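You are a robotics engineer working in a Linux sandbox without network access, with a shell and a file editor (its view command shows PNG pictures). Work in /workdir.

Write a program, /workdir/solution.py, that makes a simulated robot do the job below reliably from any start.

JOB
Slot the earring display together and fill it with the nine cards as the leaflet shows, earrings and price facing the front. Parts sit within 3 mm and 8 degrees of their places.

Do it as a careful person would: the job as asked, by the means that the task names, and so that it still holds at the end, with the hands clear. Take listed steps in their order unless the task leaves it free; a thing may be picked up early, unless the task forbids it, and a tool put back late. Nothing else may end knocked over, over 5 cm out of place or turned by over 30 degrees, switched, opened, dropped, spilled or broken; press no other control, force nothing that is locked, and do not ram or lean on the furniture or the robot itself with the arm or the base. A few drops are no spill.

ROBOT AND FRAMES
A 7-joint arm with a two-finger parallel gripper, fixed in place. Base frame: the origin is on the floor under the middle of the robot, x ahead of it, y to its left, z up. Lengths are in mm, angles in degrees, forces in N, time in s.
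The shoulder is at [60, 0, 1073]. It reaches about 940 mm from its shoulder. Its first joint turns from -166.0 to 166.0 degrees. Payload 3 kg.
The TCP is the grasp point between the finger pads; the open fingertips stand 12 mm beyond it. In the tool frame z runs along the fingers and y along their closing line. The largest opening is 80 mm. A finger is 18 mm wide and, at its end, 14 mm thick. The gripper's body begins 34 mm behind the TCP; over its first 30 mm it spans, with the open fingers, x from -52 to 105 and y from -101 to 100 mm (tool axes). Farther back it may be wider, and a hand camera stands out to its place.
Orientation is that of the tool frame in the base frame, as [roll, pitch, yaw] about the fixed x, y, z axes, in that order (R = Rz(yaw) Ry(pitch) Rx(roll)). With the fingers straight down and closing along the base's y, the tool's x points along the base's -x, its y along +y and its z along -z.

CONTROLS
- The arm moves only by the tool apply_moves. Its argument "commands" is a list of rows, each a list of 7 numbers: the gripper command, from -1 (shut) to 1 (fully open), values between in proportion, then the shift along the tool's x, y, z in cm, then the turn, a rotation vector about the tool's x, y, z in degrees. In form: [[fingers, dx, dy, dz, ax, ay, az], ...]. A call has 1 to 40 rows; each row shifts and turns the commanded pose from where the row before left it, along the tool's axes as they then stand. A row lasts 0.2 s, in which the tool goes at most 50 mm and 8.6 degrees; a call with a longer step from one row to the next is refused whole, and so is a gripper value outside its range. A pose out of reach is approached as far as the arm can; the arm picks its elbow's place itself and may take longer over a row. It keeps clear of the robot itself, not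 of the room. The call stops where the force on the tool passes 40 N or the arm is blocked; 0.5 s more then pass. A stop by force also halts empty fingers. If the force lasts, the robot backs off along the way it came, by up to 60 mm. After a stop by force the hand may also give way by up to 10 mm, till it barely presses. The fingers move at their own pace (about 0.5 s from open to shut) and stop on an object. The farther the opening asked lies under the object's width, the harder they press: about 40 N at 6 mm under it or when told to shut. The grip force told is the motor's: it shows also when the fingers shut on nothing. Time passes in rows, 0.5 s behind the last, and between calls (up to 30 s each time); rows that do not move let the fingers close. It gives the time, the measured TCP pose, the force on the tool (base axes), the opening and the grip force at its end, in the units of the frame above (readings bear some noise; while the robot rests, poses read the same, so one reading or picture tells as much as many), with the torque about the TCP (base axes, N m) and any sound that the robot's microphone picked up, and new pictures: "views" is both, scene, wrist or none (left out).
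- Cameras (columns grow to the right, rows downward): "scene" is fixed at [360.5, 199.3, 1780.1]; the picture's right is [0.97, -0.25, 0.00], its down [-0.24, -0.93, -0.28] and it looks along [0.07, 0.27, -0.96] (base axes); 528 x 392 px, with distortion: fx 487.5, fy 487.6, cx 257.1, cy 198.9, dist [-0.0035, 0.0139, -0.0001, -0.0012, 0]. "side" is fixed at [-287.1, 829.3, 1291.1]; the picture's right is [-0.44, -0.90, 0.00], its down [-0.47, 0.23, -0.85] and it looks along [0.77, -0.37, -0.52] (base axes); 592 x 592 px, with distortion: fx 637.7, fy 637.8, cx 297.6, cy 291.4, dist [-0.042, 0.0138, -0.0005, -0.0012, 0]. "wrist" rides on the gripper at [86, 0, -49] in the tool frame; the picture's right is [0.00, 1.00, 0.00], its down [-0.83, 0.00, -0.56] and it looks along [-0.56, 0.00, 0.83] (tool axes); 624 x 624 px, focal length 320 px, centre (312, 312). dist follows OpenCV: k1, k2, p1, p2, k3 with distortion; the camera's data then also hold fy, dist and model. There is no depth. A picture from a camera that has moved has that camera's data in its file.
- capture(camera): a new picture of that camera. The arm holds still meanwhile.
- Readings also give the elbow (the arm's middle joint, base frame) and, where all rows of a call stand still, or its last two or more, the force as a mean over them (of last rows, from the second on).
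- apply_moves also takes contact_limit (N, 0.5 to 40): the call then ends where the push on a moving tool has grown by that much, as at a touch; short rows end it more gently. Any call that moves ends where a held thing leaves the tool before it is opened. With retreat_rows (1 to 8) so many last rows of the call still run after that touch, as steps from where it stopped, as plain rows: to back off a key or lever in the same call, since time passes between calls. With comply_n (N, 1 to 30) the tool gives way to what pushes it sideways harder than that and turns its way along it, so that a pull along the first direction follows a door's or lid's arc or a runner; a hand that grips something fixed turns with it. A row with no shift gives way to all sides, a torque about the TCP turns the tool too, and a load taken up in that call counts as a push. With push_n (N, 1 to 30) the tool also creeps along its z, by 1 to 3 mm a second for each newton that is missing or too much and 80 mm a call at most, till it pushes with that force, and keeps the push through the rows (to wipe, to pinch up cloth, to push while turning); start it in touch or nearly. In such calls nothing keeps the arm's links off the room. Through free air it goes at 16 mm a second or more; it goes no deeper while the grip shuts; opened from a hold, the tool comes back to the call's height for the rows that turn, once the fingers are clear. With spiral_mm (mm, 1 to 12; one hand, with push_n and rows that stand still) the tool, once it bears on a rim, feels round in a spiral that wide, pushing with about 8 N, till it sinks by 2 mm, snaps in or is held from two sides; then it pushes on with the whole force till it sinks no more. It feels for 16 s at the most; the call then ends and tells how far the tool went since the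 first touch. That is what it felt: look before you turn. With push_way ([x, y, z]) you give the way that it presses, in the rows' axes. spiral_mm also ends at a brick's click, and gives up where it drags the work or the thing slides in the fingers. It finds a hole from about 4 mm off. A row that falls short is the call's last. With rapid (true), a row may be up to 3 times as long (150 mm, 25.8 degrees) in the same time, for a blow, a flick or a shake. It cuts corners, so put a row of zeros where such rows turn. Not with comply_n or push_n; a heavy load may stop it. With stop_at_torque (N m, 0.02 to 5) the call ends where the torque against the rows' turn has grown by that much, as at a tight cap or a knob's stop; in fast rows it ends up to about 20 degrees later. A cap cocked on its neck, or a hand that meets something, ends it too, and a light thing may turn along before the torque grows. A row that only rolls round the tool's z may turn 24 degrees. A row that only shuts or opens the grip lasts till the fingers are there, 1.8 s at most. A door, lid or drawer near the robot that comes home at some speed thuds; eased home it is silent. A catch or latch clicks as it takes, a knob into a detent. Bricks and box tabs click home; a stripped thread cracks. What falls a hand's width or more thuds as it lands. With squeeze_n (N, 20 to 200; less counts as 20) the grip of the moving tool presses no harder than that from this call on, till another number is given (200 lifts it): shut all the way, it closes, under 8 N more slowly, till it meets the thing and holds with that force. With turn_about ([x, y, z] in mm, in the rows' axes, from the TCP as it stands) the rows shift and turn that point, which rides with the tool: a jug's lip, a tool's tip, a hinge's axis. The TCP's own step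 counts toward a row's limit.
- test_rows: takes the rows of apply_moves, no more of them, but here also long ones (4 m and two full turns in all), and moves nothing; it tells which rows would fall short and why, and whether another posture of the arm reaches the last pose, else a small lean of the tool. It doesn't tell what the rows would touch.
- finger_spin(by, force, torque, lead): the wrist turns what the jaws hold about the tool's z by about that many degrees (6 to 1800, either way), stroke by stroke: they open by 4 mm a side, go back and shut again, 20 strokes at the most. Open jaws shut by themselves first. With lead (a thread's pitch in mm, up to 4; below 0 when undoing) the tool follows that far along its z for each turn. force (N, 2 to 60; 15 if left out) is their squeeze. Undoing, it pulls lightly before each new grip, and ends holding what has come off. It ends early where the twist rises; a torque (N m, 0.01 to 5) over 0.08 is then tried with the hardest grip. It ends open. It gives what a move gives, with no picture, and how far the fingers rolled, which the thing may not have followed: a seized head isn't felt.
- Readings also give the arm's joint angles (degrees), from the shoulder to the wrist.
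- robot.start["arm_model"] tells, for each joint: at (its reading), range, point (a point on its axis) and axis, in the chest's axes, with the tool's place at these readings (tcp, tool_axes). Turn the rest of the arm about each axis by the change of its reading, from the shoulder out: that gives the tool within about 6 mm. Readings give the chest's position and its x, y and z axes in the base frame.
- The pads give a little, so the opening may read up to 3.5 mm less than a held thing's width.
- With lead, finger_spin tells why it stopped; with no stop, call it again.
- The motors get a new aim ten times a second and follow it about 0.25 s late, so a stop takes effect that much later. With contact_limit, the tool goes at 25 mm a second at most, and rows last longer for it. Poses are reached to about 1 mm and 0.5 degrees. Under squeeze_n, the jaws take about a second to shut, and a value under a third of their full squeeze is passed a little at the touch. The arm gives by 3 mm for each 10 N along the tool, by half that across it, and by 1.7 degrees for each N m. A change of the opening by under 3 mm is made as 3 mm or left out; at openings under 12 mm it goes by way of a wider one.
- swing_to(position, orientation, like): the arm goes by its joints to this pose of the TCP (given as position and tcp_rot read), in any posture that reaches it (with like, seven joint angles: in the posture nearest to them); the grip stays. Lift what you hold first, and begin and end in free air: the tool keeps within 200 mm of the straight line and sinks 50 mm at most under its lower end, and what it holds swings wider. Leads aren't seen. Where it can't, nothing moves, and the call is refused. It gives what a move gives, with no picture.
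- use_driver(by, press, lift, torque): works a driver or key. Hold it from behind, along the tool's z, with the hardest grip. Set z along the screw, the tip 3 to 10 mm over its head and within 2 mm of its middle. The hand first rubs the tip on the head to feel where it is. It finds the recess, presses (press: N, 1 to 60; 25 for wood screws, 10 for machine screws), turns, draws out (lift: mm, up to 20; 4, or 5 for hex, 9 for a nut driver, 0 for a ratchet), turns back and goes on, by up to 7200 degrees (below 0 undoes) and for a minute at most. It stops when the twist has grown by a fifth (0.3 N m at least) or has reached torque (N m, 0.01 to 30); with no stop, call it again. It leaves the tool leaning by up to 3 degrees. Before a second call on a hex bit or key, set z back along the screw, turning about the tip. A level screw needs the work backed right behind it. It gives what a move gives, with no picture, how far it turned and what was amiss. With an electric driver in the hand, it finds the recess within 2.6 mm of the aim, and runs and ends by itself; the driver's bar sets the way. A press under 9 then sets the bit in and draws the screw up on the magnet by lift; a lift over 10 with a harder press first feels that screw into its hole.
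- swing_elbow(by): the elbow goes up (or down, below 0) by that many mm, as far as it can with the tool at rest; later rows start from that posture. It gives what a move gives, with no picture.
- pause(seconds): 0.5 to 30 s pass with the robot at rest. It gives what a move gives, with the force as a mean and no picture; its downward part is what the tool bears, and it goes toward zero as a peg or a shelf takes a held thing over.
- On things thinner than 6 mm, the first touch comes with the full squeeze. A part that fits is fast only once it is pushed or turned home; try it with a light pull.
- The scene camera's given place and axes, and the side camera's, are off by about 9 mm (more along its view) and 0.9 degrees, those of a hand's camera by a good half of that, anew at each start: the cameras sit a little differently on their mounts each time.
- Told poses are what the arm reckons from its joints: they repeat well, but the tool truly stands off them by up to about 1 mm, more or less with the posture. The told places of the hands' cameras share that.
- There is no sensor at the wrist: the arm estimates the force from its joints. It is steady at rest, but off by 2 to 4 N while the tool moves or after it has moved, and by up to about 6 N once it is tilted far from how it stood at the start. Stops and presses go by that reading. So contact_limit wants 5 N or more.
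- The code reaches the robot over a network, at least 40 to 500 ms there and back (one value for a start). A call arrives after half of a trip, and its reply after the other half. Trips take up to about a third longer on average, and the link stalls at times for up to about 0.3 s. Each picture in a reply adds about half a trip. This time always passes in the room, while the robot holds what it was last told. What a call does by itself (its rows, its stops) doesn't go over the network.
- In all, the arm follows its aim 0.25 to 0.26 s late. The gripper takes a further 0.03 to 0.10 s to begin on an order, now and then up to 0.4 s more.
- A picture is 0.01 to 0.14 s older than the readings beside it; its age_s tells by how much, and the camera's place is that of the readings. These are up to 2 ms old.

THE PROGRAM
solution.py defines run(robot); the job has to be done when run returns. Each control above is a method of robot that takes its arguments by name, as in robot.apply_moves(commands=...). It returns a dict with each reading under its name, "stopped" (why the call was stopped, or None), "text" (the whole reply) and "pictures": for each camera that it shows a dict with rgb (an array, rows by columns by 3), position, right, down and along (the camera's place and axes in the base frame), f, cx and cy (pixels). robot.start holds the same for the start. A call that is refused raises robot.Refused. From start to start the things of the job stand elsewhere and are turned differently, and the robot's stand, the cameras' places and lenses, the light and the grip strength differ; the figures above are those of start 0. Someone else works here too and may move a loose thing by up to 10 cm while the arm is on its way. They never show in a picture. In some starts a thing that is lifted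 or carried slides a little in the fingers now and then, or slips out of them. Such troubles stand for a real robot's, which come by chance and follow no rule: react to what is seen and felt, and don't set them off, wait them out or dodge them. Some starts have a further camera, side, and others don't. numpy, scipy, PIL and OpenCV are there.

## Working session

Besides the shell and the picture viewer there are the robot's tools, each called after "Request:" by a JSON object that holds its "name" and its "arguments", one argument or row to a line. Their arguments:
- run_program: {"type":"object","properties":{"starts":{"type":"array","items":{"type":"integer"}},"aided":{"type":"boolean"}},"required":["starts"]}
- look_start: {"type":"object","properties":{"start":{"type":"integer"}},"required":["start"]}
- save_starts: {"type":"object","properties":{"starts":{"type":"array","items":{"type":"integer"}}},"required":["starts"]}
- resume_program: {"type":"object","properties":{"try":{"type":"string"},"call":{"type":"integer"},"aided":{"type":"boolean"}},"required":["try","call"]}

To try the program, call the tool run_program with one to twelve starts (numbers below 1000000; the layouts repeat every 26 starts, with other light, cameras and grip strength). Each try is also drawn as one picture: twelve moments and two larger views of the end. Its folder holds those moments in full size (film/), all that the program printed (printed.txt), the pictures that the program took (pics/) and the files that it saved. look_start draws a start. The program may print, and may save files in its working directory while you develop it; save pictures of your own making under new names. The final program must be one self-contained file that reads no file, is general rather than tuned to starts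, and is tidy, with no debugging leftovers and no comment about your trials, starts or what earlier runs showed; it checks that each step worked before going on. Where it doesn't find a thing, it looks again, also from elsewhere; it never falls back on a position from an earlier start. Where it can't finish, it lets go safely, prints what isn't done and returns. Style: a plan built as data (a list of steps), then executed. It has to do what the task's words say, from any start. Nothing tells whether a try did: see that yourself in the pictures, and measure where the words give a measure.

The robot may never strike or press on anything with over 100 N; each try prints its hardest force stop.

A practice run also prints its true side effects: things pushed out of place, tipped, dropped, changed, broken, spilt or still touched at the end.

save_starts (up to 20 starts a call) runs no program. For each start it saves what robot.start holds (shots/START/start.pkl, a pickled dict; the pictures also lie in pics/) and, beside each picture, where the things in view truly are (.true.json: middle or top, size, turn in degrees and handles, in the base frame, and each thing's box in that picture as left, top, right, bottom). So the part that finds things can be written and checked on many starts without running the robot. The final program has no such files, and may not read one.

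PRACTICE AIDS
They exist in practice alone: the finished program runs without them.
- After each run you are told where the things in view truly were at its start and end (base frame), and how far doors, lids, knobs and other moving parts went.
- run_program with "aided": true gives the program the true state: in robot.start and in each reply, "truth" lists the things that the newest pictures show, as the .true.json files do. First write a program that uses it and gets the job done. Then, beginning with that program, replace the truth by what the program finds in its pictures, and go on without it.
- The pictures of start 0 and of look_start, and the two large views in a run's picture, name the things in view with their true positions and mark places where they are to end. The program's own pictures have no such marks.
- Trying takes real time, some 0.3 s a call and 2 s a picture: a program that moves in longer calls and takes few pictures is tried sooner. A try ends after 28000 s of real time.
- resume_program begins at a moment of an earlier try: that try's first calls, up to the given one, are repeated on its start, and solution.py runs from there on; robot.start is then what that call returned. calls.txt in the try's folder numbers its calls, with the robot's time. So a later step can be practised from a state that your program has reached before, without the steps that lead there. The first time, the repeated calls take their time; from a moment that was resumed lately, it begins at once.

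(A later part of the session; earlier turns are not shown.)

```bash
cd /workdir && cat src/d_job.py dev/hooks.py lg.sh
```

```text
# ---------------------------------------------------------------- the plan

@dataclass
class Step:
    """A part goes into its support, to the seat in the support's frame, sliding in by depth."""
    name: str
    shape: Shape
    support: str
    seat: np.ndarray
    depth: float


ROWS = {"front": ("pink", "teal", "black"), "middle": ("teal", "black", "pink"),
        "top": ("black", "pink", "teal")}
PLAN = [
    Step("left side", SIDE, "base", shift(-90, 15, 4) @ spin(z=90), 10),
    Step("right side", SIDE, "base", shift(90, 15, 4) @ spin(z=90), 10),
    Step("front rail", RAIL, "base", shift(0, -27, 25), 11),
    Step("middle rail", RAIL, "base", shift(0, 13, 55), 11),
    Step("top rail", RAIL, "base", shift(0, 53, 85), 11),
    Step("left cone", CONE, "base", shift(-102, -66, 14), 11),
    Step("right cone", CONE, "base", shift(102, -66, 14), 11),
    Step("plaque", PLAQUE, "base", shift(0, -68, 4), 10),
] + [Step(f"{colour} card of the {row} row", card, f"{row} rail",
          shift(70 * (colours.index(colour) - 1), 0, 10), 10)
     for row, colours in ROWS.items() for colour, card in CARDS.items()]

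BASE_VIEWS = [hand(0, -15, 120), hand(0, 20, 105, 0, 20), hand(20, 0, 140, 90),
              hand(10, 0, 105, 90, 25), hand(0, 10, 150, 170)]
SURVEY = [((SIDE, RAIL), [hand(-290, -20, 230), hand(-340, -40, 200, -30)]),
          ((*CARDS.values(), PLAQUE, CONE), [hand(250, -30, 220), hand(200, -70, 170, -20)])]
AREAS = [(450, -50), (450, 60), (270, -30), (-270, -30), (0, -60), (-450, -20)]
PARKED = hand(0, -120, 230, 0, -15)

# The tray and the table, the other goods that may lie on it, and the board with the leaflet.
GROUND = np.array([box(TRAY_X, TRAY_Y, (-50, 0)), box(900, (TABLE_EDGE, 600), (-50, -TABLE_DROP))])
GOODS = np.array([box((430 * s, 900 * s), (TABLE_EDGE, 600), (-50, 30)) for s in (-1, 1)])
LEAFLET_POSE, LEAFLET = shift(0, 144, 0) @ spin(x=-30), box(218, (0, 20), (-12, 420))[None]

ATTEMPTS = 6
SURE, LIKELY, POSSIBLE = 0.82, 0.7, 0.48
IN_RACK, ON_FLAT = (1.5, 1.5, 0.4, 2.5, 0.1, 0.5), (3, 3, 0.5, 0.4, 0.4, 3)


@dataclass
class Spot:
    """Where a part is put: its pose, how deep it slides in, and what it is fitted into."""
    T: np.ndarray
    depth: float = 0.0
    support: Thing = None
    cost: float = 0.0


def resting(shape, turn):
    """The pose of a part, so turned, that rests with its middle over the origin."""
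    T = shift(*-apply(turn, shape.middle)) @ turn
    return shift(z=-apply(T, shape.corners)[:, 2].min()) @ T


def stances(shape, fallen):
    """The ways in which a part may stand in the tray's frame, or lie if it may have fallen."""
    if shape is RAIL:
        return [spin(z=a) for a in span(90, 2)]
    if shape is SIDE:
        return [spin(z=0), spin(z=180)]
    if shape is CONE:
        return [np.eye(4)] + [resting(CONE, spin(z=a) @ spin(y=tilt)) for a in range(0, 360, 12)
                              for tilt in (90, 104.4) if fallen]
    return [spin(x=a) for a in ((0,) if shape is PLAQUE else (0, 3, 5.5, -5.5))]


@lru_cache(maxsize=None)
def grasps(shape, firm):
    """The ways to hold a part, as (cost, pose of the tool in the part's frame).

    A cone may also be taken by its tip, which does for carrying but is not firm.
    """
    pads = [(i, hand(x, 0, z, 90, pitch)) for i, (x, z) in enumerate(shape.holds)
            for pitch in span(135 if shape is CONE else 55, 5)]
    if shape is CONE and not firm:
        pads += [(8 + abs(roll) / 4, hand(0, 0, 47, 90, pitch) @ spin(x=roll))
                 for pitch in span(30, 5) for roll in (0, -8, 8)]
    turns = [(0, a) for a in range(0, 360, 8)] if shape is CONE else [(0, 0), (3, 180)]
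    tools = [(cost + more, shift(T[0, 3]) @ spin(z=a) @ shift(-T[0, 3]) @ T @ shift(z=-6))
             for cost, T in pads for more, a in turns]
    return [(cost, T) for cost, T in tools
            if clearance(T, HAND_BOXES, [(np.eye(4), shape.boxes)]) > 1.5]


def squared(T, shape):
    """A part's pose in the tool frame, once the pads have centred it and turned it flat."""
    if shape is CONE:
        turn = np.cross(T[:3, 2], T[:3, 2] * (1, 0, 1))
    else:
        turn = np.cross(T[:3, 1], (0, np.sign(T[1, 1]), 0))
    T = spin(*np.degrees(turn)) @ T
    return shift(y=-T[1, 3]) @ T


# ---------------------------------------------------------------- the job

class Job:
    def __init__(self, robot):
        self.robot, self.arm = robot, Arm(robot)
        self.tray, self.racks = np.eye(4), []
        self.loose, self.placed, self.held = [], {}, None
        self.phantoms, self.shunned = [], []

    # What stands where

    def parts(self, but=None):
        return [t.solid for t in (*self.loose, *self.placed.values()) if t is not but]

    def obstacles(self, but=None):
        return self.parts(but) + [(t.T, t.shape.holder[None]) for t in self.racks] \
            + [(self.tray @ LEAFLET_POSE, LEAFLET)]

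    def solids(self, but=None):
        return self.obstacles(but) + [(self.tray, GROUND)]

    def hiders(self, but=None):
        held = [(self.arm.T @ self.held.T, self.held.shape.boxes)] if self.held else []
        return self.parts(but) + held

    def missing(self, shape):
        return sum(step.shape is shape and step.name not in self.placed for step in PLAN) \
            - sum(t.shape is shape for t in self.loose)

    def ground(self, around, reach, step):
        """Places on the mat, the base and the table, about a point of the tray's frame."""
        x, y = (grid(span(reach[0], step), span(reach[1], step)) + around[:2]).T
        mat = (np.abs(x) < TRAY_X[1]) & (y > TRAY_Y[0]) & (y < TRAY_Y[1])
        z = np.where((np.abs(x) < 125) & (np.abs(y) < 85), 14, np.where(mat, 0, -TABLE_DROP))
        return apply(self.tray, np.c_[x, y, z][y > TABLE_EDGE])

    # Finding things

    def find_base(self):
        """Finds the display's base, and with it how the hand camera really sits on its mount."""
        arm = self.arm
        tray, score = find_tray(self.robot.start["pictures"]["scene"])
        home = shift(*arm.T[:2, 3] * (360 / norm(arm.T[:2, 3]) - 1), 30) @ arm.T
        for aside in (45, -45):
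            if score < 0.35:
                arm.move(spin(z=aside) @ home)
                picture = self.robot.capture(camera="scene")["pictures"]["scene"]
                tray, score = max((tray, score), find_tray(picture), key=lambda r: r[1])

        def base_in(shot, near, reach, height, turn):
            turns = [spin(z=heading(near[:3, 0]) + a) for a in span(turn, 1.5)]
            places = apply(near, grid(span(reach, 3), span(reach, 3), span(height, height / 8)))
            fits = [fit(Thing(BASE, T), [shot], [], (10, 10, 10, 1.5, 1.5, 3), T, (8, 6, 4, 2))
                    for T in islice(distinct(rank(BASE, [shot], turns, places), BASE, 4), 3)]
            return max(fits, key=lambda t: t.quality, default=Thing(BASE, near))

        arm.move(tray @ hand(0, -20, 270))
        shots = [arm.shot()]
        firsts = [base_in(shots[0], tray, 45, 56, 4.5)]
        tray = levelled(firsts[0].T)
        for view in BASE_VIEWS:
            arm.move(tray @ view)
            shots.append(arm.shot())
            firsts.append(base_in(shots[-1], tray, 24, 24, 1.5))
        base = fit(Thing(BASE, tray), shots, [], (10, 10, 10, 1, 1, 3), tray, (2.5, 3, 2, 2),
                   firsts, mount_sigmas=(5, 5, 5, 0.6, 0.6, 0.6))
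        arm.mount = shots[0].mount
        note("base", base.T[:3, 3], rotvec(base.T), base.quality, arm.mount[:3, 3])
        self.placed["base"], self.tray = base, levelled(base.T)

    def measure(self, part, shots, tries=1500):
        sigmas = IN_RACK if part.racked else ON_FLAT
        return locate(part, shots, self.hiders(part), sigmas, levelled(part.T), tries)

    def sightings(self, shape, shots, places, fallen=False):
        """Time and again, the best fit of a part of this kind where none is known to be."""
        racked = shape.holder is not None
        turns = [pose(self.tray[:3, :3]) @ turn for turn in stances(shape, fallen)]
        ranked = islice(distinct(rank(shape, shots, turns, places, racked), shape, 8), 80)
        guesses, fits = [Thing(shape, T, racked) for T in ranked], {}

        def unknown(thing):
            return clearance(thing.T, shape.boxes, self.parts() if racked else self.solids()) > -3 \
                and all(t.shape is not shape or norm(t.middle - thing.middle) > 15
                        for t in self.loose + self.phantoms)

        while True:
            for guess in islice(filter(unknown, guesses), 5):
                fits[guess] = fits.get(guess) or self.measure(guess, shots, 300)
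            yield max(filter(unknown, fits.values()), key=lambda t: t.quality,
                      default=Thing(shape, self.tray))

    def learn(self, part):
        note("found", part.shape.name, apply(inv(self.tray), part.T[:3, 3]), (inv(self.tray) @ part.T)[:3, 2], part.quality)
        self.loose.append(part)
        if part.racked and all(norm(t.T[:3, 3] - part.T[:3, 3]) > 15 for t in self.racks):
            self.racks.append(Thing(part.shape, levelled(part.T)))

    def survey(self):
        """Forgets where the loose parts were, and finds them from above."""
        self.loose = []
        places = self.ground((0, -10), (440, 150), 2.5)
        for shapes, views in SURVEY:
            for view in views:
                if any(map(self.missing, shapes)):
                    self.travel(self.tray @ view)
                    shot = self.arm.shot()
                for shape in filter(self.missing, shapes):
                    for part in islice(self.sightings(shape, [shot], places), self.missing(shape)):
                        if part.quality < (LIKELY if part.racked else SURE):
                            break
                        self.learn(part)

    def outlooks(self, point, distance):
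        """Poses of the hand from which to see a point, each from a new side."""
        here = shift(*point) @ pose(self.tray[:3, :3])
        options = [(abs(yaw) / 60, here @ hand(0, 0, 0, yaw, pitch) @ shift(z=-distance))
                   for yaw in span(150, 30) for pitch in span(30, 15)]
        sights = []
        for _, tool in sorted(self.possible(options, self.arm.opening), key=lambda o: o[0]):
            sight = point - apply(tool, CAMERA)
            if all(between(sight, other) > 25 for other in sights):
                sights.append(sight)
                yield tool

    def search(self, shape, first=()):
        """Looks at one area after the other, from several sides, for a part that is missing."""
        best = Thing(shape, self.tray)
        for x, y in chain(first, AREAS):
            shots = []
            for view in islice(self.outlooks(apply(self.tray, (x, y, 0)), 150), 4):
                self.travel(view)
                shots.append(self.arm.shot())
            seen = next(self.sightings(shape, shots, self.ground((x, y), (120, 120), 3), True))
            note("search", (x, y), len(shots), apply(inv(self.tray), seen.middle), seen.quality)
            best = max(best, seen, key=lambda t: t.quality)
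            if best.quality > LIKELY:
                break
        if best.quality < POSSIBLE:
            raise Mishap(f"no {shape.name} can be found")
        self.learn(best)

    def examine(self, part, view, measure):
        """The part as it shows from the view and, while that leaves doubt, from more sides."""
        shots = []
        for tool in chain([view], islice(self.outlooks(part.middle, 60 + part.shape.radius), 3)):
            self.travel(tool)
            shots.append(self.arm.shot())
            seen = measure(part, shots)
            note("look", apply(inv(self.tray), seen.T[:3, 3]), rotvec(inv(part.T) @ seen.T), seen.quality)
            if seen.quality > SURE:
                break
        return seen

    # Getting about

    def room(self, tool, opening, but=None):
        return min(clearance(tool, HAND_BOXES, self.solids(but) + [(self.tray, GOODS)]),
                   clearance(tool, finger_boxes(opening), self.solids(but)))

    def travel(self, goal):
        """Goes to the goal, no higher than what is in the way asks for."""
        arm = self.arm

        def room(tool):
            held = self.held
            return min(self.room(tool, max(arm.gap, arm.opening)),
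                       clearance(tool @ held.T, held.shape.boxes, self.solids()) if held else 99)

        for height in min(arm.T[2, 3], goal[2, 3]) + np.arange(0, 400, 10):
            way = [shift(z=max(0, height - T[2, 3])) @ T for T in (arm.T, goal)]
            if all(room(T) > 10 for T in arm.path(way[1:], 20.0, False, start=way[0])):
                break
        if not arm.move(*way, goal):
            self.shunned.append(goal)
            raise Mishap(f"the arm did not get there ({arm.stopped or 'out of reach'})")

    def possible(self, options, opening, but=None):
        """Those (cost, tool, ...) that are in reach and have room on the way down, easy first."""
        reachable = []
        for cost, tool, *rest in options:
            if tool[2, 2] < -0.56:
                wrist = abs(self.arm.wrist_at(tool))
                spare = min(spare_reach(backed_off(tool, by)) for by in (0, 50))
                if wrist < WRIST_RANGE and 0 < spare < 400 - 2.5 * lean(tool):
                    cost += lean(tool) / 10 + max(0, wrist - 110) / 10 + 60 / (spare + 6)
                    reachable.append((cost, tool, *rest))
        for cost, tool, *rest in sorted(reachable, key=lambda o: o[0]):
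            if self.room(tool, opening, but) > 0.5:
                room = min(self.room(backed_off(tool, by), opening, but) for by in (0, 12, 25, 50))
                cost += 2 * max(0, 5 - room) + 10 * sum(
                    norm(T[:2, 3] - tool[:2, 3]) < 60 and norm(rotvec(inv(T) @ tool)) < 12
                    for T in self.shunned)
                if room > 0.5:
                    yield (cost, tool, *rest)

    # Choosing

    def seating(self, part, held, spots):
        """The best (cost, tool, spot) that brings a part, held at that pose, to one of the spots."""
        shape = part.shape
        wish = self.tray[:3, 0] if shape is RAIL else -self.tray[:3, 1]
        tools = [(spot, spot.T @ spin(z=a) @ inv(held)) for spot in spots for a in shape.turns]
        options = [(spot.cost + between(T[:3, 0], wish) / 30 * (len(shape.turns) > 1), T, spot)
                   for spot, T in tools]
        return min(islice(self.possible(options, shape.opening, part), 4), key=lambda o: o[0],
                   default=None)

    def way(self, part, spots):
        """The best (cost, grasp) to take the part to one of the spots, if there is any."""
        tools = [(cost, part.T @ T, T)
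                 for cost, T in grasps(part.shape, all(spot.depth for spot in spots))]
        ways = ((cost, T, self.seating(part, inv(T), spots))
                for cost, _, T in self.possible(tools, part.shape.opening, part))
        return min(islice(((cost + end[0], T) for cost, T, end in ways if end), 40),
                   key=lambda o: o[0], default=None)

    def choose(self, shape, seat):
        """A part, a grasp and the spots it goes to: the seat if one grasp will do, else a stopover."""
        parts = [t for t in self.loose if t.shape is shape]
        ways = [(part, self.way(part, seat)) for part in parts]
        ways = [(way[0] + apply(inv(self.tray), part.middle)[1] / 10, part, way[1], seat)
                for part, way in ways if way]
        if ways:
            return min(ways, key=lambda o: o[0])[1:]
        for part in parts:
            for spots in self.stopovers(part):
                way = self.way(part, spots)
                if way:
                    return part, way[1], spots
        raise Mishap(f"no {shape.name} can be taken")

    def stopovers(self, part):
        """Lists of spots where a part may be put down to be taken anew, the most useful first.

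        A part goes back into an empty rack, or onto a free place of the mat. A cone is stood up
        there, leaning no more than lets it fall upright, or else laid so that it can be stood up.
        """
        shape = part.shape
        if shape.holder is not None:
            yield [Spot(rack.T, 10, cost=norm(rack.T[:2, 3]) / 20) for rack in self.racks
                   if rack.shape is shape
                   and all(norm(t.T[:3, 3] - rack.T[:3, 3]) > 15 for t in self.loose)]
            return
        places = [self.tray @ shift(x, y, 0) for x in span(285, 15) for y in (-95, -70, -45, 0)]
        here = max(places, key=lambda T: min(clearance(T, shape.boxes, self.obstacles(part)), 110)
                   - norm(T[:2, 3]) / 20)
        if shape is not CONE:
            yield [Spot(here)]
            return
        standing = [Spot(here @ resting(CONE, spin(z=a) @ spin(y=tilt)), cost=tilt / 4)
                    for tilt in (0, 12, 24) for a in (range(0, 360, 90) if tilt else [0])]
        yield standing
        lying = [here @ resting(CONE, spin(z=a) @ spin(y=104.4)) for a in range(0, 360, 90)]
        ways = [(T, self.way(Thing(CONE, T), standing)) for T in lying]
        yield [Spot(T, cost=way[0]) for T, way in ways if way]

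    def view_of(self, shape, grasp):
        """A pose over a grasp from which the part shows well; thin parts are seen from aside."""
        aside = grasp[:3, 1] * -np.sign(grasp[:3, 1] @ (self.tray[:3, 1] + self.tray[:3, 0] / 2))
        return shift(*aside * (50 if shape.width < 10 else 0)) @ shift(z=50) @ grasp

    # Taking and putting

    def pick(self, part, grasp):
        arm, shape = self.arm, part.shape
        note("grasp", grasp[:3, 3], lean(part.T @ grasp))
        arm.opening = shape.opening
        seen = self.examine(part, self.view_of(shape, part.T @ grasp), self.measure)
        if seen.quality < (POSSIBLE if shape is CONE else LIKELY):
            self.phantoms += [part] * (part.quality < LIKELY)
            raise Mishap(f"the {shape.name} is not where it was")
        part.T = seen.T
        tool = part.T @ grasp
        clear = backed_off(tool, 14 + part.corners[:, 2].max() - tool[2, 3] + 6)
        self.travel(backed_off(tool, 50))
        arm.move(clear)
        arm.settle(clear, np.zeros(3), 0.6)
        if not arm.feel(tool):
            self.shunned.append(tool)
            arm.move(backed_off(arm.T, 50))
            raise Mishap("the fingers met something")
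        arm.grip(0)
        note("grip", arm.gap, (inv(tool) @ arm.T)[:3, 3])
        if not arm.held_gap or arm.gap > shape.width + 2:
            arm.grip(shape.opening)
            arm.move(backed_off(arm.T, 50))
            self.phantoms += [part] * (part.quality < LIKELY)
            raise Mishap(f"the fingers missed the {shape.name}")
        self.loose.remove(part)
        self.held = Thing(shape, squared(inv(arm.T) @ part.T, shape))
        if not arm.move(shift(z=25) @ arm.T, step=10):
            raise Mishap(f"the {shape.name} did not lift")

    def look_in_hand(self, shot):
        held, tool = self.held, self.arm.T
        sigmas = (0.2, 0.5, 0.2, 0.5, 0.1, 0.5) if held.shape.width < 2 else (2.5, 0.5, 2.5, 0.5, 4, 0.5)
        seen = locate(Thing(held.shape, tool @ held.T), [shot], [], sigmas, tool)
        change = inv(tool) @ seen.T @ inv(held.T)
        note("in hand", apply(change, held.T[:3, 3]) - held.T[:3, 3], rotvec(change), seen.quality)
        held.T = inv(tool) @ seen.T

    def put(self, spots):
        """Sets the held part down at one of the spots and lets go. Gives it as it stands."""
        arm, held, shape = self.arm, self.held, self.held.shape
        choice = self.seating(held, held.T, spots)
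        if not choice:
            raise Mishap("the hand has no room at the place")
        _, tool, spot = choice
        target = tool @ held.T
        self.travel(shift(z=spot.depth + 12) @ tool)
        shot = arm.shot()
        self.look_in_hand(shot)
        if spot.support:
            support = spot.support
            seen = fit(support, [shot], self.hiders(support), (1.5, 1.5, 0.7, 0.2, 0.2, 0.4), support.T)
            note("support", (inv(support.T) @ seen.T)[:3, 3], rotvec(inv(support.T) @ seen.T), seen.quality)
            target = seen.T @ inv(support.T) @ target
        for dx, dy in ((0, 0), (1.5, 0), (-1.5, 0), (0, 1.2), (0, -1.2), (3, 0), (-3, 0)):
            aim = target @ shift(dx, dy, 0) @ inv(held.T)
            arm.settle(shift(z=spot.depth + 4) @ aim, held.T[:3, 3])
            free = arm.feel(shift(z=-3) @ aim, 12.0, step=2.0)
            short = (arm.T @ held.T)[2, 3] - target[2, 3]
            off = (inv(target) @ arm.T @ held.T)
            note("in", (dx, dy), free, off[:3, 3], rotvec(off))
            if short < 4 or not spot.depth:
                break
            arm.move(shift(z=spot.depth + 4 - short) @ arm.T, step=10)
        else:
            raise Mishap(f"the {shape.name} does not go in")
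        part = Thing(shape, target)
        self.let_go(part)
        return part

    def let_go(self, part):
        arm = self.arm
        arm.grip(part.shape.opening)
        self.held = None
        arm.move(backed_off(arm.T, 22 + part.corners[:, 2].max() - arm.T[2, 3]), step=15)

    def check(self, step, view):
        """Tells whether a step's part shows at its seat; if not, the step counts as not done."""
        part = self.placed[step.name]
        sigmas = (1, 1, 1.5, 3 if step.shape.width < 5 else 1, 0.5, 0.5)
        seen = self.examine(part, view, lambda t, shots: locate(t, shots, self.hiders(t), sigmas))
        off = inv(part.T) @ seen.T
        note("check", off[:3, 3], rotvec(off), seen.quality)
        if seen.quality > 0.6 and step.shape is not CONE:
            part.T = seen.T

    def attempt(self, step):
        """Takes a part to the step's seat or, where no one grasp will do for that, nearer to it."""
        shape, support = step.shape, self.placed[step.support]
        if not any(t.shape is shape for t in self.loose):
            self.search(shape)
        seat = [Spot(support.T @ step.seat, step.depth, support)]
        part, grasp, spots = self.choose(shape, seat)
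        self.pick(part, grasp)
        part = self.put(spots)
        if spots is seat:
            self.placed[step.name] = part
            self.check(step, self.view_of(shape, part.T @ grasp))
        else:
            note("stopover", apply(inv(self.tray), part.T[:3, 3]), part.T[:3, 2])
            if shape is CONE and part.T[2, 2] > 0.5:
                part.T = shift(*part.T[:2, 3], self.tray[2, 3])
            part.racked, part.quality = shape.holder is not None, 1.0
            self.loose.append(part)

    def recover(self):
        arm = self.arm
        arm.shot()
        if self.held and arm.held_gap:
            self.put(next(self.stopovers(self.held)))
        self.held = None
        arm.grip(40)
        self.survey()

    def carry_out(self, step):
        for _ in range(ATTEMPTS):
            try:
                self.attempt(step)
            except Mishap as why:
                print(f"{step.name}: {why}")
                note("MISHAP", why)
                self.recover()
            if step.name in self.placed:
                return True
        return False


def run(robot):
    job = Job(robot)
    job.find_base()
    job.survey()
    for step in PLAN:
        note("==", step.name)
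        try:
            if not job.carry_out(step):
                break
        except Mishap as why:
            print(f"gave up: {why}")
            return
    job.travel(job.tray @ PARKED)
    job.arm.shot()


# ======== development hooks
import pickle as _pk, time as _time
_n=[0]; _log=open('log.txt','a'); _job=[None]; _t0=_time.time()
def _fmt(a):
    if isinstance(a,(np.ndarray,tuple,list)) and len(a) and not isinstance(a[0],str): return '('+' '.join('%.1f'%v for v in np.ravel(a))+')'
    if isinstance(a,(float,np.floating)): return '%.2f'%a
    return str(a)
def note(*a):
    print('[s%d c%d]'%(_n[0],_calls[0]),*map(_fmt,a),file=_log,flush=True)
_calls=[0]
_shot=Arm.shot
def _save_shot(self):
    _r=self.robot.capture(camera='wrist'); s=Shot(_r['pictures']['wrist'],self.T,self.gap,self.mount); _n[0]+=1; _calls[0]+=1; s.n=_n[0]; j=_job[0]
    state=dict(tray=j.tray,loose=[(t.shape.name,t.T,t.racked) for t in j.loose],placed={k:(t.shape.name,t.T) for k,t in j.placed.items()},held=j.held and (j.held.shape.name,j.held.T))
    _pk.dump(dict(pic=dict(rgb=s.rgb,f=s.f,cx=312.,cy=312.,position=s.told[:3,3],right=s.told[:3,0],down=s.told[:3,1],along=s.told[:3,2]),tool=s.tool,gap=self.gap,mount=self.mount,state=state,truth=_r.get('truth')),open(f's{_n[0]:03d}.pkl','wb'))
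    return s
Arm.shot=_save_shot
_read=Arm.read
def _log_read(self,reply):
    _calls[0]+=1; self.reply=reply
    t=reply.get('text','')
    if (reply['stopped'] and 'as much as was asked' not in t) or 'sound' in t or 'hear' in t: note('   reply:',reply['stopped'],[x for x in t.split(' | ') if 'sound' in x or 'hear' in x],'gap',reply['finger_gap'],'F',np.array(reply['wrist_force']))
    open('replies.txt','a').write('c%d %s\n'%(_calls[0],t.replace('\n',' | ')))
    _read(self,reply)
Arm.read=_log_read
_init=Job.__init__
def _keep(self,robot):
    _job[0]=self; _init(self,robot)
Job.__init__=_keep
#!/bin/sh
grep -v found /workdir/runs/$1/log.txt | cut -d']' -f2 | paste -sd' ' | sed 's/ == /\n/g' | cut -c1-${2:-420}
```

```bash
cd /workdir && ls runs; for s in 10 22; do echo "=== $s"; ./lg.sh 013_start$s 1200; done
```

```text
003_start0
004_start0
005_start0
006_start0
007_start10
007_start13
007_start17
007_start18
007_start20
007_start22
007_start23
007_start25
008_start0
009_start0
010_start0
010_start1
011_start1
011_start11
011_start2
011_start3
012_start0
012_start11
013_start10
013_start11
013_start17
013_start2
013_start22
013_start3
=== 10
 base (449.0 349.4 759.3) (0.0 0.0 -44.8) 0.99 (-0.1 0.6 3.0) 
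left side  grasp (44.0 -0.0 84.0) 0.06  look (-275.0 50.8 0.1) (-0.1 -0.0 0.1) 0.92  grip 5.60 (-0.5 -0.4 -0.6)  in hand (0.4 -0.8 -0.0) (0.8 -0.1 -0.1) 0.96  support (0.1 0.7 0.3) (-0.0 0.0 -0.0) 1.00  in (0.0 0.0) True (0.2 -0.1 -0.8) (-0.1 -0.2 -0.2)  look (-90.1 15.7 3.7) (0.0 -0.0 -0.1) 0.93  check (-0.1 0.2 -0.6) (0.0 -0.0 -0.1) 0.93 
right side  grasp (30.0 -0.0 74.0) 0.22  look (-275.2 96.0 -0.1) (-0.2 0.0 -0.1) 0.90  grip 5.90 (0.5 0.0 1.2)  in hand (0.4 0.5 -0.1) (-0.1 -0.3 -0.2) 0.85  support (0.4 -0.2 0.2) (-0.1 -0.1 -0.0) 0.96  in (0.0 0.0) True (0.0 -0.5 -0.5) (0.0 0.0 -0.1)  look (90.3 15.2 3.6) (0.1 -0.0 -0.1) 0.92  check (0.4 0.1 -0.7) (0.1 -0.0 -0.1) 0.92 
front rail  grasp (0.0 -0.0 16.0) 0.04  look (-272.0 -88.7 0.4) (-0.0 -0.1 0.0) 0.99  grip 21.60 (0.4 -0.5 0.6)  in hand (-0.8 -0.9 0.3) (0.1 -0.3 0.1) 0.79  support (-0.2 0.1 -0.3) (0.0 -0.0 0.0) 1.00  in (0.0 0.0) True (0.4 -0.3 0.2) (0.0 0.0 0.1)  look (-0.6 -26.9 25.0) (0.0 -0.2 0.3) 1.00  check (-0.4 0.0 0.3) (0.0 -0.2 0.3) 1.00 
middle rail  grasp (0.0 -0.0 16.0) 0.05  look (-272.3 -43.8 0.3) (-0.0 -0.2 -0.0) 0.99  grip 21.60 (-0.5 0.0 0.1)  in hand (-0.4 -1.1 0.7) (-0.1 -0.2 -0.1) 0.99  support (-0.1 0.3 0.1) (0.0 0.0 0.0) 0.98  in (0.0 0.0) True (0.2 0.8 -0.6) (-0.0 0.0 0.1)  look (0.3 13.9 55.2) (-0.1 -0.1 0.1) 0.99  check (0.3 0.6 0.2) (-0.1 -0.1 0.1) 0.99 
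top rail  grasp (0.0 -0.0 16.0) 0.05  look (-272.1 1.3 0.4) (-0.0 -0.2 0.0) 0.99  grip 21.60 (0.4 0.2 0.3)  in hand (-0.5 -1.0 0.4) (-0.0 -0.2 -0.1) 1.00  support (-0.3 -0.0 -0.1) (0.0 -0.0 0.0) 0.95  in (0.0 0.0) True (-0.1 0.3 0.0) (0.3 0.1 -0.1)  look (0.0 53.1 85.1) (-0.1 -0.0 -0.1) 0.97  check (0.3 0.2 0.1) (-0.1 -0.0 -0.1) 0.97 
left cone  grasp (-0.0 -0.0 18.0) 0.01  look (238.1 -97.0 -0.2) (0.2 -0.2 0.9) 0.98  grip 24.10 (0.5 0.3 -0.8)  in hand (-1.0 -0.3 0.8) (-0.1 1.0 0.0) 0.99  support (-0.5 0.2 -0.1) (-0.0 -0.0 -0.0) 1.00  in (0.0 0.0) True (0.4 1.0 -1.4) (0.2 0.2 -0.2)  look (-102.7 -65.9 13.5) (0.1 -0.1 0.0) 0.91  check (-0.2 -0.0 -0.4) (0.1 -0.1 0.0) 0.91 
right cone  search (450.0 -50.0) 4 (446.7 74.8 3.6) 0.72  grasp (-6.0 0.0 12.5) 4.81  look (421.8 74.3 3.0) (0.6 0.1 0.0) 0.80  look (421.6 74.3 3.2) (0.6 -0.2 0.0) 0.83  grip 23.50 (0.0 0.2 -0.4)  in hand (-0.2 0.7 0.9) (0.0 2.4 1.3) 0.92  in (0.0 0.0) True (1.1 0.2 0.1) (0.1 -0.2 0.0)  stopover (-230.8 -95.0 15.3) (-0.7 0.7 -0.2)  grasp (-5.8 0.0 13.6) 29.40  MISHAP the arm did not get there (out of reach)  search (450.0 -50.0) 4 (431.0 64.2 4.5) 0.38  search (450.0 60.0) 4 (428.3 74.9 0.1) 0.40  search (270.0 -30.0) 4 (213.9 -145.2 4.5) 0.33  search (-270.0 -30.0) 4 (-254.6 -95.3 8.7) 0.99  MISHAP no cone can be taken  search (450.0 -50.0) 4 (430.8 64.4 3.9) 0.35  search (450.0 60.0) 4 (428.6 76.7 0.1) 0.38  search (270.0 -30.0) 4 (374.4 -140.3 -0.2) 0.40  MISHAP the arm did not get there (out of reach)  search (450.0 -50.0) 4 (426.6 -25.5 0.0) 0.37  search (450.0 60.0) 4 (428.7 77.3 0.5) 0.39  search (270.0 -30.0) 4 (375.6 -140.1 0.1) 0.39  MISHAP the arm did not get there (out of reach)  search (450.0 -50.0) 4 (430.8 64.0 3.6) 0.40  search (450.0 60.0) 4 (431.2 73.9 3.9) 0.37  search (270.0 -30.0) 4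 (375.1 -140.2 0.2) 0.36  MISHAP the arm did not get there (out of reach)
=== 22
 base (713.8 30.0 758.6) (-0.0 0.0 -90.3) 0.99 (-4.9 5.7 7.2) 
left side  grasp (44.0 -0.0 84.0) 0.06  look (-274.9 48.4 0.0) (-0.1 -0.0 0.0) 0.89  grip 5.60 (0.3 0.1 0.2)  in hand (0.1 -1.6 0.5) (0.7 -0.0 0.1) 0.92  support (-0.4 -0.3 0.3) (-0.0 0.0 -0.0) 1.00  in (0.0 0.0) True (-0.1 -0.1 -1.0) (0.1 0.0 -0.1)  look (-90.6 14.6 3.7) (-0.0 -0.0 -0.2) 0.95  check (-0.2 0.2 -0.6) (-0.0 -0.0 -0.2) 0.95 
right side  grasp (30.5 -0.0 74.0) 4.98  look (-275.3 93.5 -0.1) (-0.1 -0.0 -0.1) 0.91  grip 5.90 (0.5 -0.4 0.4)  in hand (0.9 -0.3 0.6) (-0.0 0.7 0.2) 0.94  support (-0.1 0.4 0.0) (-0.1 -0.1 0.0) 0.99  in (0.0 0.0) True (0.5 -0.1 -0.4) (-0.1 -0.2 -0.1)  look (89.6 15.3 4.1) (0.1 -0.1 -0.1) 0.95  check (-0.1 0.2 -0.1) (0.1 -0.1 -0.1) 0.95 
front rail  grasp (0.0 -0.0 16.0) 0.07  look (-270.9 -91.2 0.4) (-0.0 -0.2 -0.0) 0.99  grip 21.40 (-0.2 -0.4 -0.2)  in hand (-1.2 -0.6 0.7) (0.1 0.0 0.1) 0.83  support (-0.3 -0.2 -0.2) (0.1 0.0 0.0) 1.00  in (0.0 0.0) True (-0.0 0.7 0.0) (0.1 -0.0 -0.1)  look (0.1 -26.4 25.3) (-0.3 -0.1 -0.2) 1.00  check (0.4 0.9 0.5) (-0.3 -0.1 -0.2) 1.00 
middle rail  grasp (0.0 -0.0 16.0) 0.13  look (-271.1 -46.3 0.4) (-0.0 -0.1 0.0) 0.99  grip 21.80 (-0.6 0.6 0.8)  in hand (-0.0 -0.3 1.5) (0.2 -0.2 0.0) 0.99  support (-0.7 -0.1 -0.3) (0.1 0.0 0.0) 1.00  in (0.0 0.0) False (0.4 0.4 3.7) (0.0 -0.2 -0.0)  look (0.3 13.3 55.0) (-0.2 -0.2 -0.2) 0.99  check (1.0 0.5 0.3) (-0.2 -0.2 -0.2) 0.99 
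top rail  grasp (0.0 -0.0 16.0) 0.28  look (-271.2 -1.5 0.4) (-0.0 -0.2 -0.1) 0.99  grip 21.80 (0.3 0.4 -0.0)  in hand (-0.3 -0.7 0.6) (0.2 -0.1 0.1) 0.99  support (-1.0 -0.1 -0.0) (0.0 0.0 0.0) 0.97  in (0.0 0.0) True (-0.3 0.3 -0.2) (0.1 -0.1 -0.1)  look (-0.5 53.2 85.0) (-0.1 -0.0 -0.1) 0.99  check (0.4 0.3 0.0) (-0.1 -0.0 -0.1) 0.99 
left cone  grasp (0.5 -0.0 22.0) 5.35  look (406.1 -70.2 -8.1) (-0.2 0.0 0.1) 0.72  look (400.1 -68.4 -9.4) (-0.4 -0.3 -0.2) 0.48  look (401.4 -68.8 -8.7) (0.0 0.3 -0.5) 0.47  look (401.7 -68.7 -8.8) (-0.0 0.0 0.0) 0.44  MISHAP the cone is not where it was  grasp (0.5 -0.0 22.0) 5.34  look (406.6 -70.3 -8.2) (-0.1 0.1 0.3) 0.74  look (397.2 -64.3 -7.7) (-0.2 -0.2 0.1) 0.49  look (399.8 -69.8 -7.9) (0.4 0.5 1.3) 0.52  look (401.4 -68.9 -8.3) (-0.0 0.1 -1.0) 0.43  MISHAP the cone is not where it was  grasp (0.5 -0.0 22.0) 5.42  look (406.5 -70.2 -8.2) (-0.3 -0.0 0.4) 0.74  look (397.6 -62.9 -9.1) (0.1 -0.5 0.3) 0.50  look (401.0 -68.9 -8.1) (0.0 0.2 0.2) 0.50  look (401.2 -68.9 -8.1) (-0.3 0.4 -1.2) 0.47  MISHAP the cone is not where it was  grasp (0.5 -0.0 22.0) 5.44  look (406.3 -70.2 -8.0) (-0.2 0.1 -0.2) 0.77  look (397.4 -65.3 -7.4) (-0.3 -0.1 -0.6) 0.52  look (400.0 -69.7 -8.5) (0.3 0.2 -0.7) 0.48  look (401.3 -68.7 -8.3) (0.0 0.1 -0.4) 0.45  MISHAP the cone is not where it was  grasp (0.5 -0.0 22.0) 5.37  look (406.5 -70.5 -8.2) (-0.1 0.0 -0.1) 0.75  look (406.4 -70.5 -8.1) (-0.1 -0.0 -0.3) 0.47  look (400.6 -68.9 -8.0) (0.1 0.5 -0.6) 0.49  look (401.0 -68.9 -8.2) (-0.0 0.2 -1
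```

```bash
cd /workdir && for s in 3 11; do echo "=== $s"; ./lg.sh 013_start$s 900; done; cat dev/common.py dev/v.py
```

```text
=== 3
 base (483.5 525.0 758.8) (-0.2 -0.1 -45.0) 0.96 (4.9 -1.5 -11.2) 
left side  grasp (44.0 -0.0 84.0) 0.28  look (-274.9 49.9 0.0) (0.3 -0.0 0.1) 0.91  grip 5.50 (-0.5 0.2 -0.2)  in hand (-0.5 -0.4 1.1) (1.0 1.2 0.1) 0.97  support (0.3 -0.2 0.2) (0.1 0.2 -0.0) 0.99  in (0.0 0.0) True (0.3 -0.1 0.2) (-0.3 0.2 -0.2)  look (-89.8 15.1 3.5) (0.1 -0.0 -0.2) 0.92  check (0.3 0.1 -0.7) (0.1 -0.0 -0.2) 0.92 
right side  grasp (46.5 -0.0 83.4) 24.99  look (-275.0 94.7 -0.2) (-0.2 -0.0 -0.2) 0.90  grip 6.00 (0.1 -0.0 0.2)  in hand (-1.4 -2.4 -0.0) (1.2 -0.3 -0.6) 0.47  in (0.0 0.0) False (1.0 3.6 15.8) (1.2 0.1 -0.2)  in (1.5 0.0) False (1.9 3.9 15.7) (0.7 0.1 -0.1)  in (-1.5 0.0) False (-1.5 1.2 15.7) (0.3 0.2 0.1)  in (0.0 1.2) False (1.0 2.9 15.8) (0.5 -0.2 0.1)  in (0.0 -1.2) False (-0.1 0.5 16.0) (0.5 0.2 0.1)  in (3.0 0.0) False (4.6 4.4 16.4) (1.0 0.1 0.0)  in (-3.0 0.0) False (-2.6 3.3 15.6) (1.0 0.2 0.2)  MISHAP the side does not go in  in hand (-5.0 -3.4 2.2) (1.7 -3.4 -0.5) 0.44  in (0.0 0.0) False (0.4 2.1 13.0) (0.7 0.1 0.1)  in (1.5 0.0) False (1.6 3.0 13.0) (0.7 0.2 -0.1)  in (-1.5 0.0) False (-1.2 4.1 12.8) (0.9 -0.1 0.1)  in (0.0 1.2) False (0.4 4.7 13.4) (0.9 0.1 -0.2)  in (0.0 -1.2) False (-0.5 0.6 13.1) (0.6 0.2 -0.0)  in (3.0 0.0) False (4.3 2.8 13.5) (0.4 -0.2 -0.2)  in (
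=== 11
 base (589.7 418.7 759.0) (0.0 -0.0 -45.2) 0.99 (1.9 3.5 1.3) 
left side  grasp (30.0 -0.0 74.0) 0.22  look (-275.1 49.1 0.1) (-0.1 -0.0 0.1) 0.93  grip 5.90 (0.5 -0.6 -0.1)  in hand (-1.3 0.6 0.7) (-0.1 0.1 0.1) 0.95  support (-0.1 -0.4 0.3) (0.1 0.2 -0.1) 0.99  in (0.0 0.0) True (-0.1 0.0 -1.2) (0.0 -0.0 0.1)  look (-89.7 14.7 3.3) (-0.1 -0.1 0.2) 0.95  check (0.0 -0.4 -1.3) (-0.1 -0.1 0.2) 0.95 
right side  grasp (30.0 -0.0 74.0) 0.12  look (-275.2 94.1 -0.2) (-0.0 -0.0 -0.1) 0.87  grip 5.90 (-0.3 0.2 0.1)  in hand (-1.3 1.0 0.2) (-0.1 0.1 0.2) 0.94  support (0.2 0.2 -0.3) (0.1 -0.1 0.0) 0.98  in (0.0 0.0) False (-0.0 -0.6 7.8) (-0.1 -0.1 -0.1)  in (1.5 0.0) False (1.3 -0.9 8.9) (-0.2 -0.1 0.4)  in (-1.5 0.0) True (-0.9 0.3 -0.4) (0.2 -0.1 -0.1)  look (89.3 14.7 3.3) (0.3 -0.1 0.0) 0.93  check (-0.5 0.9 -0.6) (0.3 -0.1 0.0) 0.93 
front rail  grasp (0.0 -0.0 16.0) 0.14  look (-270.9 -90.8 0.6) (0.0 -0.2 0.0) 0.99  grip 21.70 (0.3 0.4 -0.9)  in hand (-1.4 -0.0 0.8) (0.0 -0.0 -0.0) 0.96  support (-0.0 -0.1 -0.1) (0.1 -0.1 0.0) 0.99  in (0.0 0.0) True (-0.4 0.3 -0.3) (-0.1 -0.2 0.1)  look (0.1 -26.8 25.6) (0.1 -0.1 0.1) 1.00  check (0.1 0.3 0.8) (0.1 -0.1 0.1) 1.00 
middle rail  grasp (0.0 -0.0 16.0) 0.16  look (-271.6 -45.7 0.5) (0.0 -0.2 0.0) 0.99  grip 21.70 (-0.1 0.0 0.1)  in hand (-0.4 0.3 0.8) (0.0 -0.1 0.0) 0.99  support (-0.5 -0.1 -0.0) (0.1 -0.0 0.0) 0.99  in (0.0 0.0) True (-0.2 -0.2 -0.1) (-0.2 -0.2 0.0)  look (-0.3 12.9 55.4) (-0.0 -0.1 0.0) 0.99  check (0.3 0.1 0.4) (-0.0 -0.1 0.0) 0.99 
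top rail  grasp (0.0 -0.0 16.0) 0.05  look (-270.1 -1.1 0.5) (0.0 -0.1 0.0) 0.99  grip 21.70 (0.7 -0.3 0.4)  in hand (-2.3 -0.3 0.5) (0.1 0.0 -0.0) 0.98  support (-0.2 -0.0 -0.3) (0.1 -0.0 -0.0) 0.98  in (0.0 0.0) True (-0.7 0.1 0.2) (0.2 -0.1 0.1)  look (-0.4 53.5 85.2) (-0.1 -0.1 -0.1) 0.99  check (-0.2 0.6 0.4) (-0.1 -0.1 -0.1) 0.99 
left cone  grasp (-0.0 -0.0 18.0) 0.36  look (126.5 -117.3 -0.2) (0.3 -0.2 0.3) 0.99  grip 23.40 (-0.5 0.1 -0.0)  in hand (-0.9 -0.3 -0.2) (0.3 -5.9 0.0) 0.90  support (-0.0 -0.4 0.2) (-0.1 -0.0 -0.0) 1.00  in (0.0 0.0) True (0.8 0.7 -0.2) (0.0 -0.2 0.1)  look (-101.5 -66.2 13.6) (0.2 0.1 -0.0) 0.98  check (0.5 -0.1 -0.6) (0.2 0.1 -0.0) 0.98 
right cone  grasp (-0.0 -0.0 18.0) 0.02  look (292.5 -85.8 0.0) (0.3 -0.0 1.4) 1.00  grip 24.10 (0.3 0.2 1.2)  in hand (-0.9 -0.8 0.2) (0.3 -1.9 0.0) 0.95  support (0.4 0.4 0.1) (-0.1 0.0 0.0) 1.00  in (0.0 0.0) True (0.4 0.5 -0.6) (0.3 -0.1 0.2)  look (102.3 -65.4 13.8) (0.5 0.3 0.0) 0.95  check (-0.1 0.2 -0.4) (0.5 0.3 0.0) 0.95 
plaque  grasp (0.0 -0.0 40.0) 1.01  look (275.2 -53.4 0.0) (0.4 0.0 0.1) 1.00  grip 2.80 (-0.1 0.1 -0.1)  in hand (1.8 0.7 -1.3) (-0.8 0.9 0.1) 0.91  support (-0.0 -0.1 -0.0) (0.0 0.0 0.0) 1.00  in (0.0 0.0) False (0.5 0.4 6.6) (-0.1 0.5 0.0)  in (1.5 0.0) False (1.9 0.2 6.7) (-0.1 0.4 0.0)  in (-1.5 0.0) False (-1.5 0.4 6.8) (-0.1 0.4 -0.1)  in (0.0 1.2) False (-0.2 1.2 7.2) (0.2 0.2 -0.1)  in (0.0 -1.2) False (0.4 -0.6 7.1) (0.2 -0.0 0.0)  in (3.0 0.0) False (3.2 0.5 6.5) (0.3 -0.4 0.1)  in (-3.0 0.0) False (-2.9 0.1 7.3) (-0.3 0.1 0.0)  MISHAP the plaque does not go in  in hand (-2.4 0.1 0.6) (-0.1 -4.0 0.1) 0.93  in (0.0 0.0) False (0.9 0.5 8.8) (-0.1 -0.5 -0.3)  in (1.5 0.0) False (1.7 0.4 8.7) (0.1 -0.4 -0.1)  in (-1.5 0.0) False (-1.1 0.5 8.9) (0.1 0.1 -0.2)  in (0.0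 1.2) False (0.3 2.3 9.5) (-0.3 -0.3 0.2)  in (0.0 -1.2) True (0.4 -1.0 1.2) (-0.3 -0.2 -0.4)  grasp (0.0 -0.0 40.0)
pink card of the front row  grasp (0.0 -0.0 73.0) 4.46  look (199.6 -4.2 0.1) (0.9 -0.0 -0.3) 1.00  grip 0.70 (0.5 -0.6 0.6)  in hand (0.0 -0.1 0.1) (0.1 -0.0 0.7) 0.99  support (0.1 0.4 0.2) (-0.0 -0.0 0.1) 1.00  in (0.0 0.0) True (-0.3 0.0 -0.5) (-0.1 0.1 0.0)  look (-69.6 -27.0 35.5) (4.4 -0.0 0.1) 1.00  check (0.2 -0.3 -0.2) (4.4 -0.0 0.1) 1.00 
teal card of the front row  grasp (0.0 -0.0 73.0) 5.57  look (275.3 -3.9 0.0) (-0.3 0.0 0.1) 0.99  grip 0.70 (0.6 -0.4 -0.5)  in hand (0.0 0.2 0.0) (-0.1 0.0 -0.0) 0.79  support (0.1 0.5 0.1) (-0.0 0.0 0.1) 1.00  in (0.0 0.0) True (-0.6 0.3 -0.7) (0.3 -0.2 0.0)  look (-0.2 -26.4 35.4) (4.2 -0.2 -0.4) 0.99  check (-0.3 -0.1 -0.4) (4.2 -0.2 -0.4) 0.99 
black card of the front row  grasp (0.0 -0.0 73.0) 6.08  look (348.7 -2.5 0.2) (-0.9 -0.0 0.0) 0.95  grip 0.70 (-0.3 0.6 0.6)  in hand (0.0 0.0 0.0) (0.1 0.0 0.1) 0.93  support (0.0 0.8 0.1) (-0.0 -0.0 -0.0) 1.00  in (0.0 0.0) False (0.9 1.0 8.7) (0.1 -0.4 -0.3)  in (1.5 0.0) False (1.9 0.1 8.0) (-0.1 -0.5 0.2)  in (-1.5 0.0) False (-0.3 0.8 7.7) (0.1 -0.4 -0.1)  in (0.0 1.2) False (0.0 1.9 8.8) (0.0 0.3 -0.0)  in (0.0 -1.2) False (-0.5 -0.6 8.2) (-0.1 -0.1 -0.1)  in (3.0 0.0) False (2.5 1.1 8.2) (-0.1 -0.0 -0.1)  in (-3.0 0.0) True (-2.7 0.3 -0.3) (0.1 0.1 0.4)  look (70.3 -26.0 34.5) (4.2 0.0 -0.2) 1.00  check (0.2 -0.1 -1.4) (4.2 0.0 -0.2) 1.00 
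pink card of the middle row  grasp (0.0 -0.0 73.0) 4.88  look (199.3 46.2 0.1) (0.5 -0.0 -0.3) 1.00  grip 0.70 (0.3 0.3 -0.0)  in hand (0.0 -0.2 0.0) (0.0 0.0 0.6) 1.00  support (1.1 0.2 0.3) (-0.0 -0.0 0.0) 1.00  in (0.0 0.0) True (0.4 -0.0 -0.7) (-0.2 -0.1 -0.2)  look (71.5 13.2 65.1) (4.7 0.2 -0.0) 1.00  check (0.7 0.1 -1.0) (4.7 0.2 -0.0) 1.00 
teal card of the middle row  grasp (0.0 -0.0 73.0) 2.98  look (275.3 44.5 0.0) (1.9 -0.0 -0.0) 0.97  grip 0.70 (0.2 -0.3 0.7)  in hand (-0.0 0.3 0.0) (-0.0 -0.0 0.0) 0.75  support (0.2 -0.4 0.3) (0.0 0.1 -0.0) 0.99  in (0.0 0.0) True (0.5 0.4 -0.6) (-0.0 -0.1 0.2)  look (-69.7 12.4 65.0) (4.3 0.1 -0.1) 0.98  check (0.4 -0.0 -0.6) (4.3 0.1 -0.1) 0.98 
black card of the middle row  grasp (-21.0 0.0 71.9) 11.24  look (350.4 45.6 -0.1) (0.5 -0.0 -0.3) 0.96  grip 0.70 (0.1 0.1 -0.3)  in hand (-0.1 0.1 -0.0) (0.0 -0.0 0.2) 0.95  support (0.0 -0.3 0.3) (0.0 0.0 -0.1) 1.00  in (0.0 0.0) True (0.0 0.6 -1.0) (0.2 0.1 0.1)  look (-0.1 12.8 64.4) (4.5 0.1 -0.1) 1.00  check (0.2 0.3 -1.4) (4.5 0.1 -0.1) 1.00 
pink card of the top row  grasp (-20.5 0.0 72.0) 5.09  look (200.0 93.2 0.0) (3.8 -0.0 -0.2) 1.00  grip 0.70 (-0.2 -0.3 0.1)  in hand (-0.1 -0.1 -0.0) (0.1 -0.0 0.2) 0.92  support (0.2 -0.2 0.4) (0.0 -0.0 -0.1) 1.00  in (0.0 0.0) True (-0.1 0.1 -0.0) (0.1 -0.3 -0.1)  look (-0.3 53.2 94.7) (4.4 -0.2 0.1) 1.00  check (-0.0 -0.0 -0.9) (4.4 -0.2 0.1) 1.00 
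teal card of the top row  grasp (-22.1 0.0 71.6) 20.53  look (274.9 94.9 -0.1) (0.7 0.0 -0.1) 0.96  grip 0.70 (0.3 -0.3 -0.2)  in hand (0.0 0.3 0.0) (-0.1 0.0 0.3) 0.79  support (0.5 -0.7 -0.2) (0.0 -0.1 -0.0) 0.99  in (0.0 0.0) True (-0.5 -0.1 -0.5) (0.1 0.2 0.1)  look (69.6 52.4 95.2) (4.0 0.2 0.1) 0.97  check (-0.5 -0.2 -0.1) (4.0 0.2 0.1) 0.97 
black card of the top row  grasp (-24.2 0.0 70.2) 45.21  look (350.7 95.3 -0.2) (1.2 -0.0 -0.3) 0.90  grip 0.70 (-0.1 0.0 -0.6)  in hand (-0.0 0.1 -0.0) (0.0 -0.0 0.1) 0.98  support (-0.3 -1.5 0.1) (0.0 -0.0 -0.1) 0.97  in (0.0 0.0) True (0.1 0.4 -0.3) (0.0 0.3 0.1)  look (-70.7 53.6 93.5) (4.6 0.1 -0.0) 0.87  check (0.0 1.3 -1.7) (4.6 0.1 -0.0) 0.87
import sys,pickle,time,glob,os
_src=''.join(open('/workdir/src/'+f).read() for f in ('a_geom.py','b_vision.py'))
exec(_src)
np.set_printoptions(precision=2,suppress=True,linewidth=160)
def load(run,n,mount=None):
    d=pickle.load(open(f'/workdir/runs/{run}/s{n:03d}.pkl','rb'))
    s=Shot(d['pic'],d['tool'],d['gap'],d['mount'] if mount is None else mount); s.d=d
    return s
def overlay(shot,things,others=None,scale=2,crop=None,colour=(0,255,0),pts=True):
    im=cv2.resize(shot.rgb,None,fx=scale,fy=scale,interpolation=cv2.INTER_CUBIC)
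    for t in things:
        oth=[o.solid for o in things if o is not t] if others is None else others
        local,pix,across,found,outline=shot.match(t,oth,2.5)
        if not len(local): continue
        p=shot.project(apply(t.T,local))
        for q,f,m in zip(p,found,pix):
            ok=f and norm(q-m)<1.2
            cv2.circle(im,tuple(np.rint(((q+.5)*scale-.5)*16).astype(int)),max(12,scale*6),colour if ok else (255,0,0),-1,cv2.LINE_AA,4)
    if crop is not None:
        c=shot.project(np.array(crop[0],float)); r=crop[1]
        x0,y0=np.clip(np.rint(c-r),0,624-2*r).astype(int)
        im=im[y0*scale:(y0+2*r)*scale,x0*scale:(x0+2*r)*scale]
    return np.ascontiguousarray(im[::-1,::-1])
def sheet(ims,cols,out='/workdir/v1.png'):
    from PIL import Image
    ims=list(ims)
    while len(ims)%cols: ims.append(ims[0]*0)
    Image.fromarray(np.vstack([np.hstack(ims[i:i+cols]) for i in range(0,len(ims),cols)])).save(out)
def recal(run):
    f=f'/workdir/runs/{run}/cal2.pkl'
    if os.path.exists(f): return pickle.load(open(f,'rb'))
    D,_=pickle.load(open(f'/workdir/runs/{run}/cal.pkl','rb'))
    shots=[load(run,n,np.eye(4)) for n in range(1,7)]
    D=shift(*D[:3,3])@spin(z=heading(D[:3,0]))
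    firsts=[]
    for s in shots:
        ranked=rank(BASE,[s],[spin(z=heading(D[:3,0])+a) for a in span(1.5,1.5)],apply(D,grid(span(21,3),span(21,3),span(21,3))))
        fits=[fit(Thing(BASE,T),[s],[],(10,10,10,1.5,1.5,3),reaches=(8,6,4,2.5,2)) for T in islice(distinct(ranked,BASE,4),3)]
        firsts.append(max(fits,key=lambda t:t.quality))
    base=fit(Thing(BASE,D),shots,[],(10,10,10,1,1,3),reaches=(2.5,3,2,2),mount_sigmas=(5,5,5,.6,.6,.6),firsts=firsts)
    pickle.dump((base.T,shots[0].mount),open(f,'wb'))
    return base.T,shots[0].mount
SH={s.name:s for s in (BASE,SIDE,RAIL,CONE,PLAQUE,*CARDS.values())}
def things_of(s):
    st=s.d['state']
    T=[Thing(SH[n],T,r) for n,T,r in st['loose']]+[Thing(SH[n],T) for n,T in st['placed'].values()]
    if st['held']: T.append(Thing(SH[st['held'][0]],s.tool@st['held'][1]))
    return T
def nearest(s,name,p=None):
    p=s.tool[:3,3] if p is None else p
    return min((t for t in things_of(s) if name in t.shape.name),key=lambda t:norm(t.middle-p))
exec(open('/workdir/dev/common.py').read())
# usage: v.py run cols scale radius n:name ...
run=sys.argv[1]; cols,scale,rad=map(int,sys.argv[2:5]); ims=[]
for a in sys.argv[5:]:
    n,_,name=a.partition(':'); s=load(run,int(n)); T=things_of(s)
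    if name=='-': ims.append(overlay(s,[],scale=scale)); continue
    if not name: ims.append(overlay(s,T,scale=scale)); continue
    t=things_of(s)[-1] if name=='held' else nearest(s,name)
    ims.append(overlay(s,[t],[o.solid for o in T if norm(o.T-t.T)>1e-6],scale,(t.middle,rad)))
sheet(ims,cols)
```

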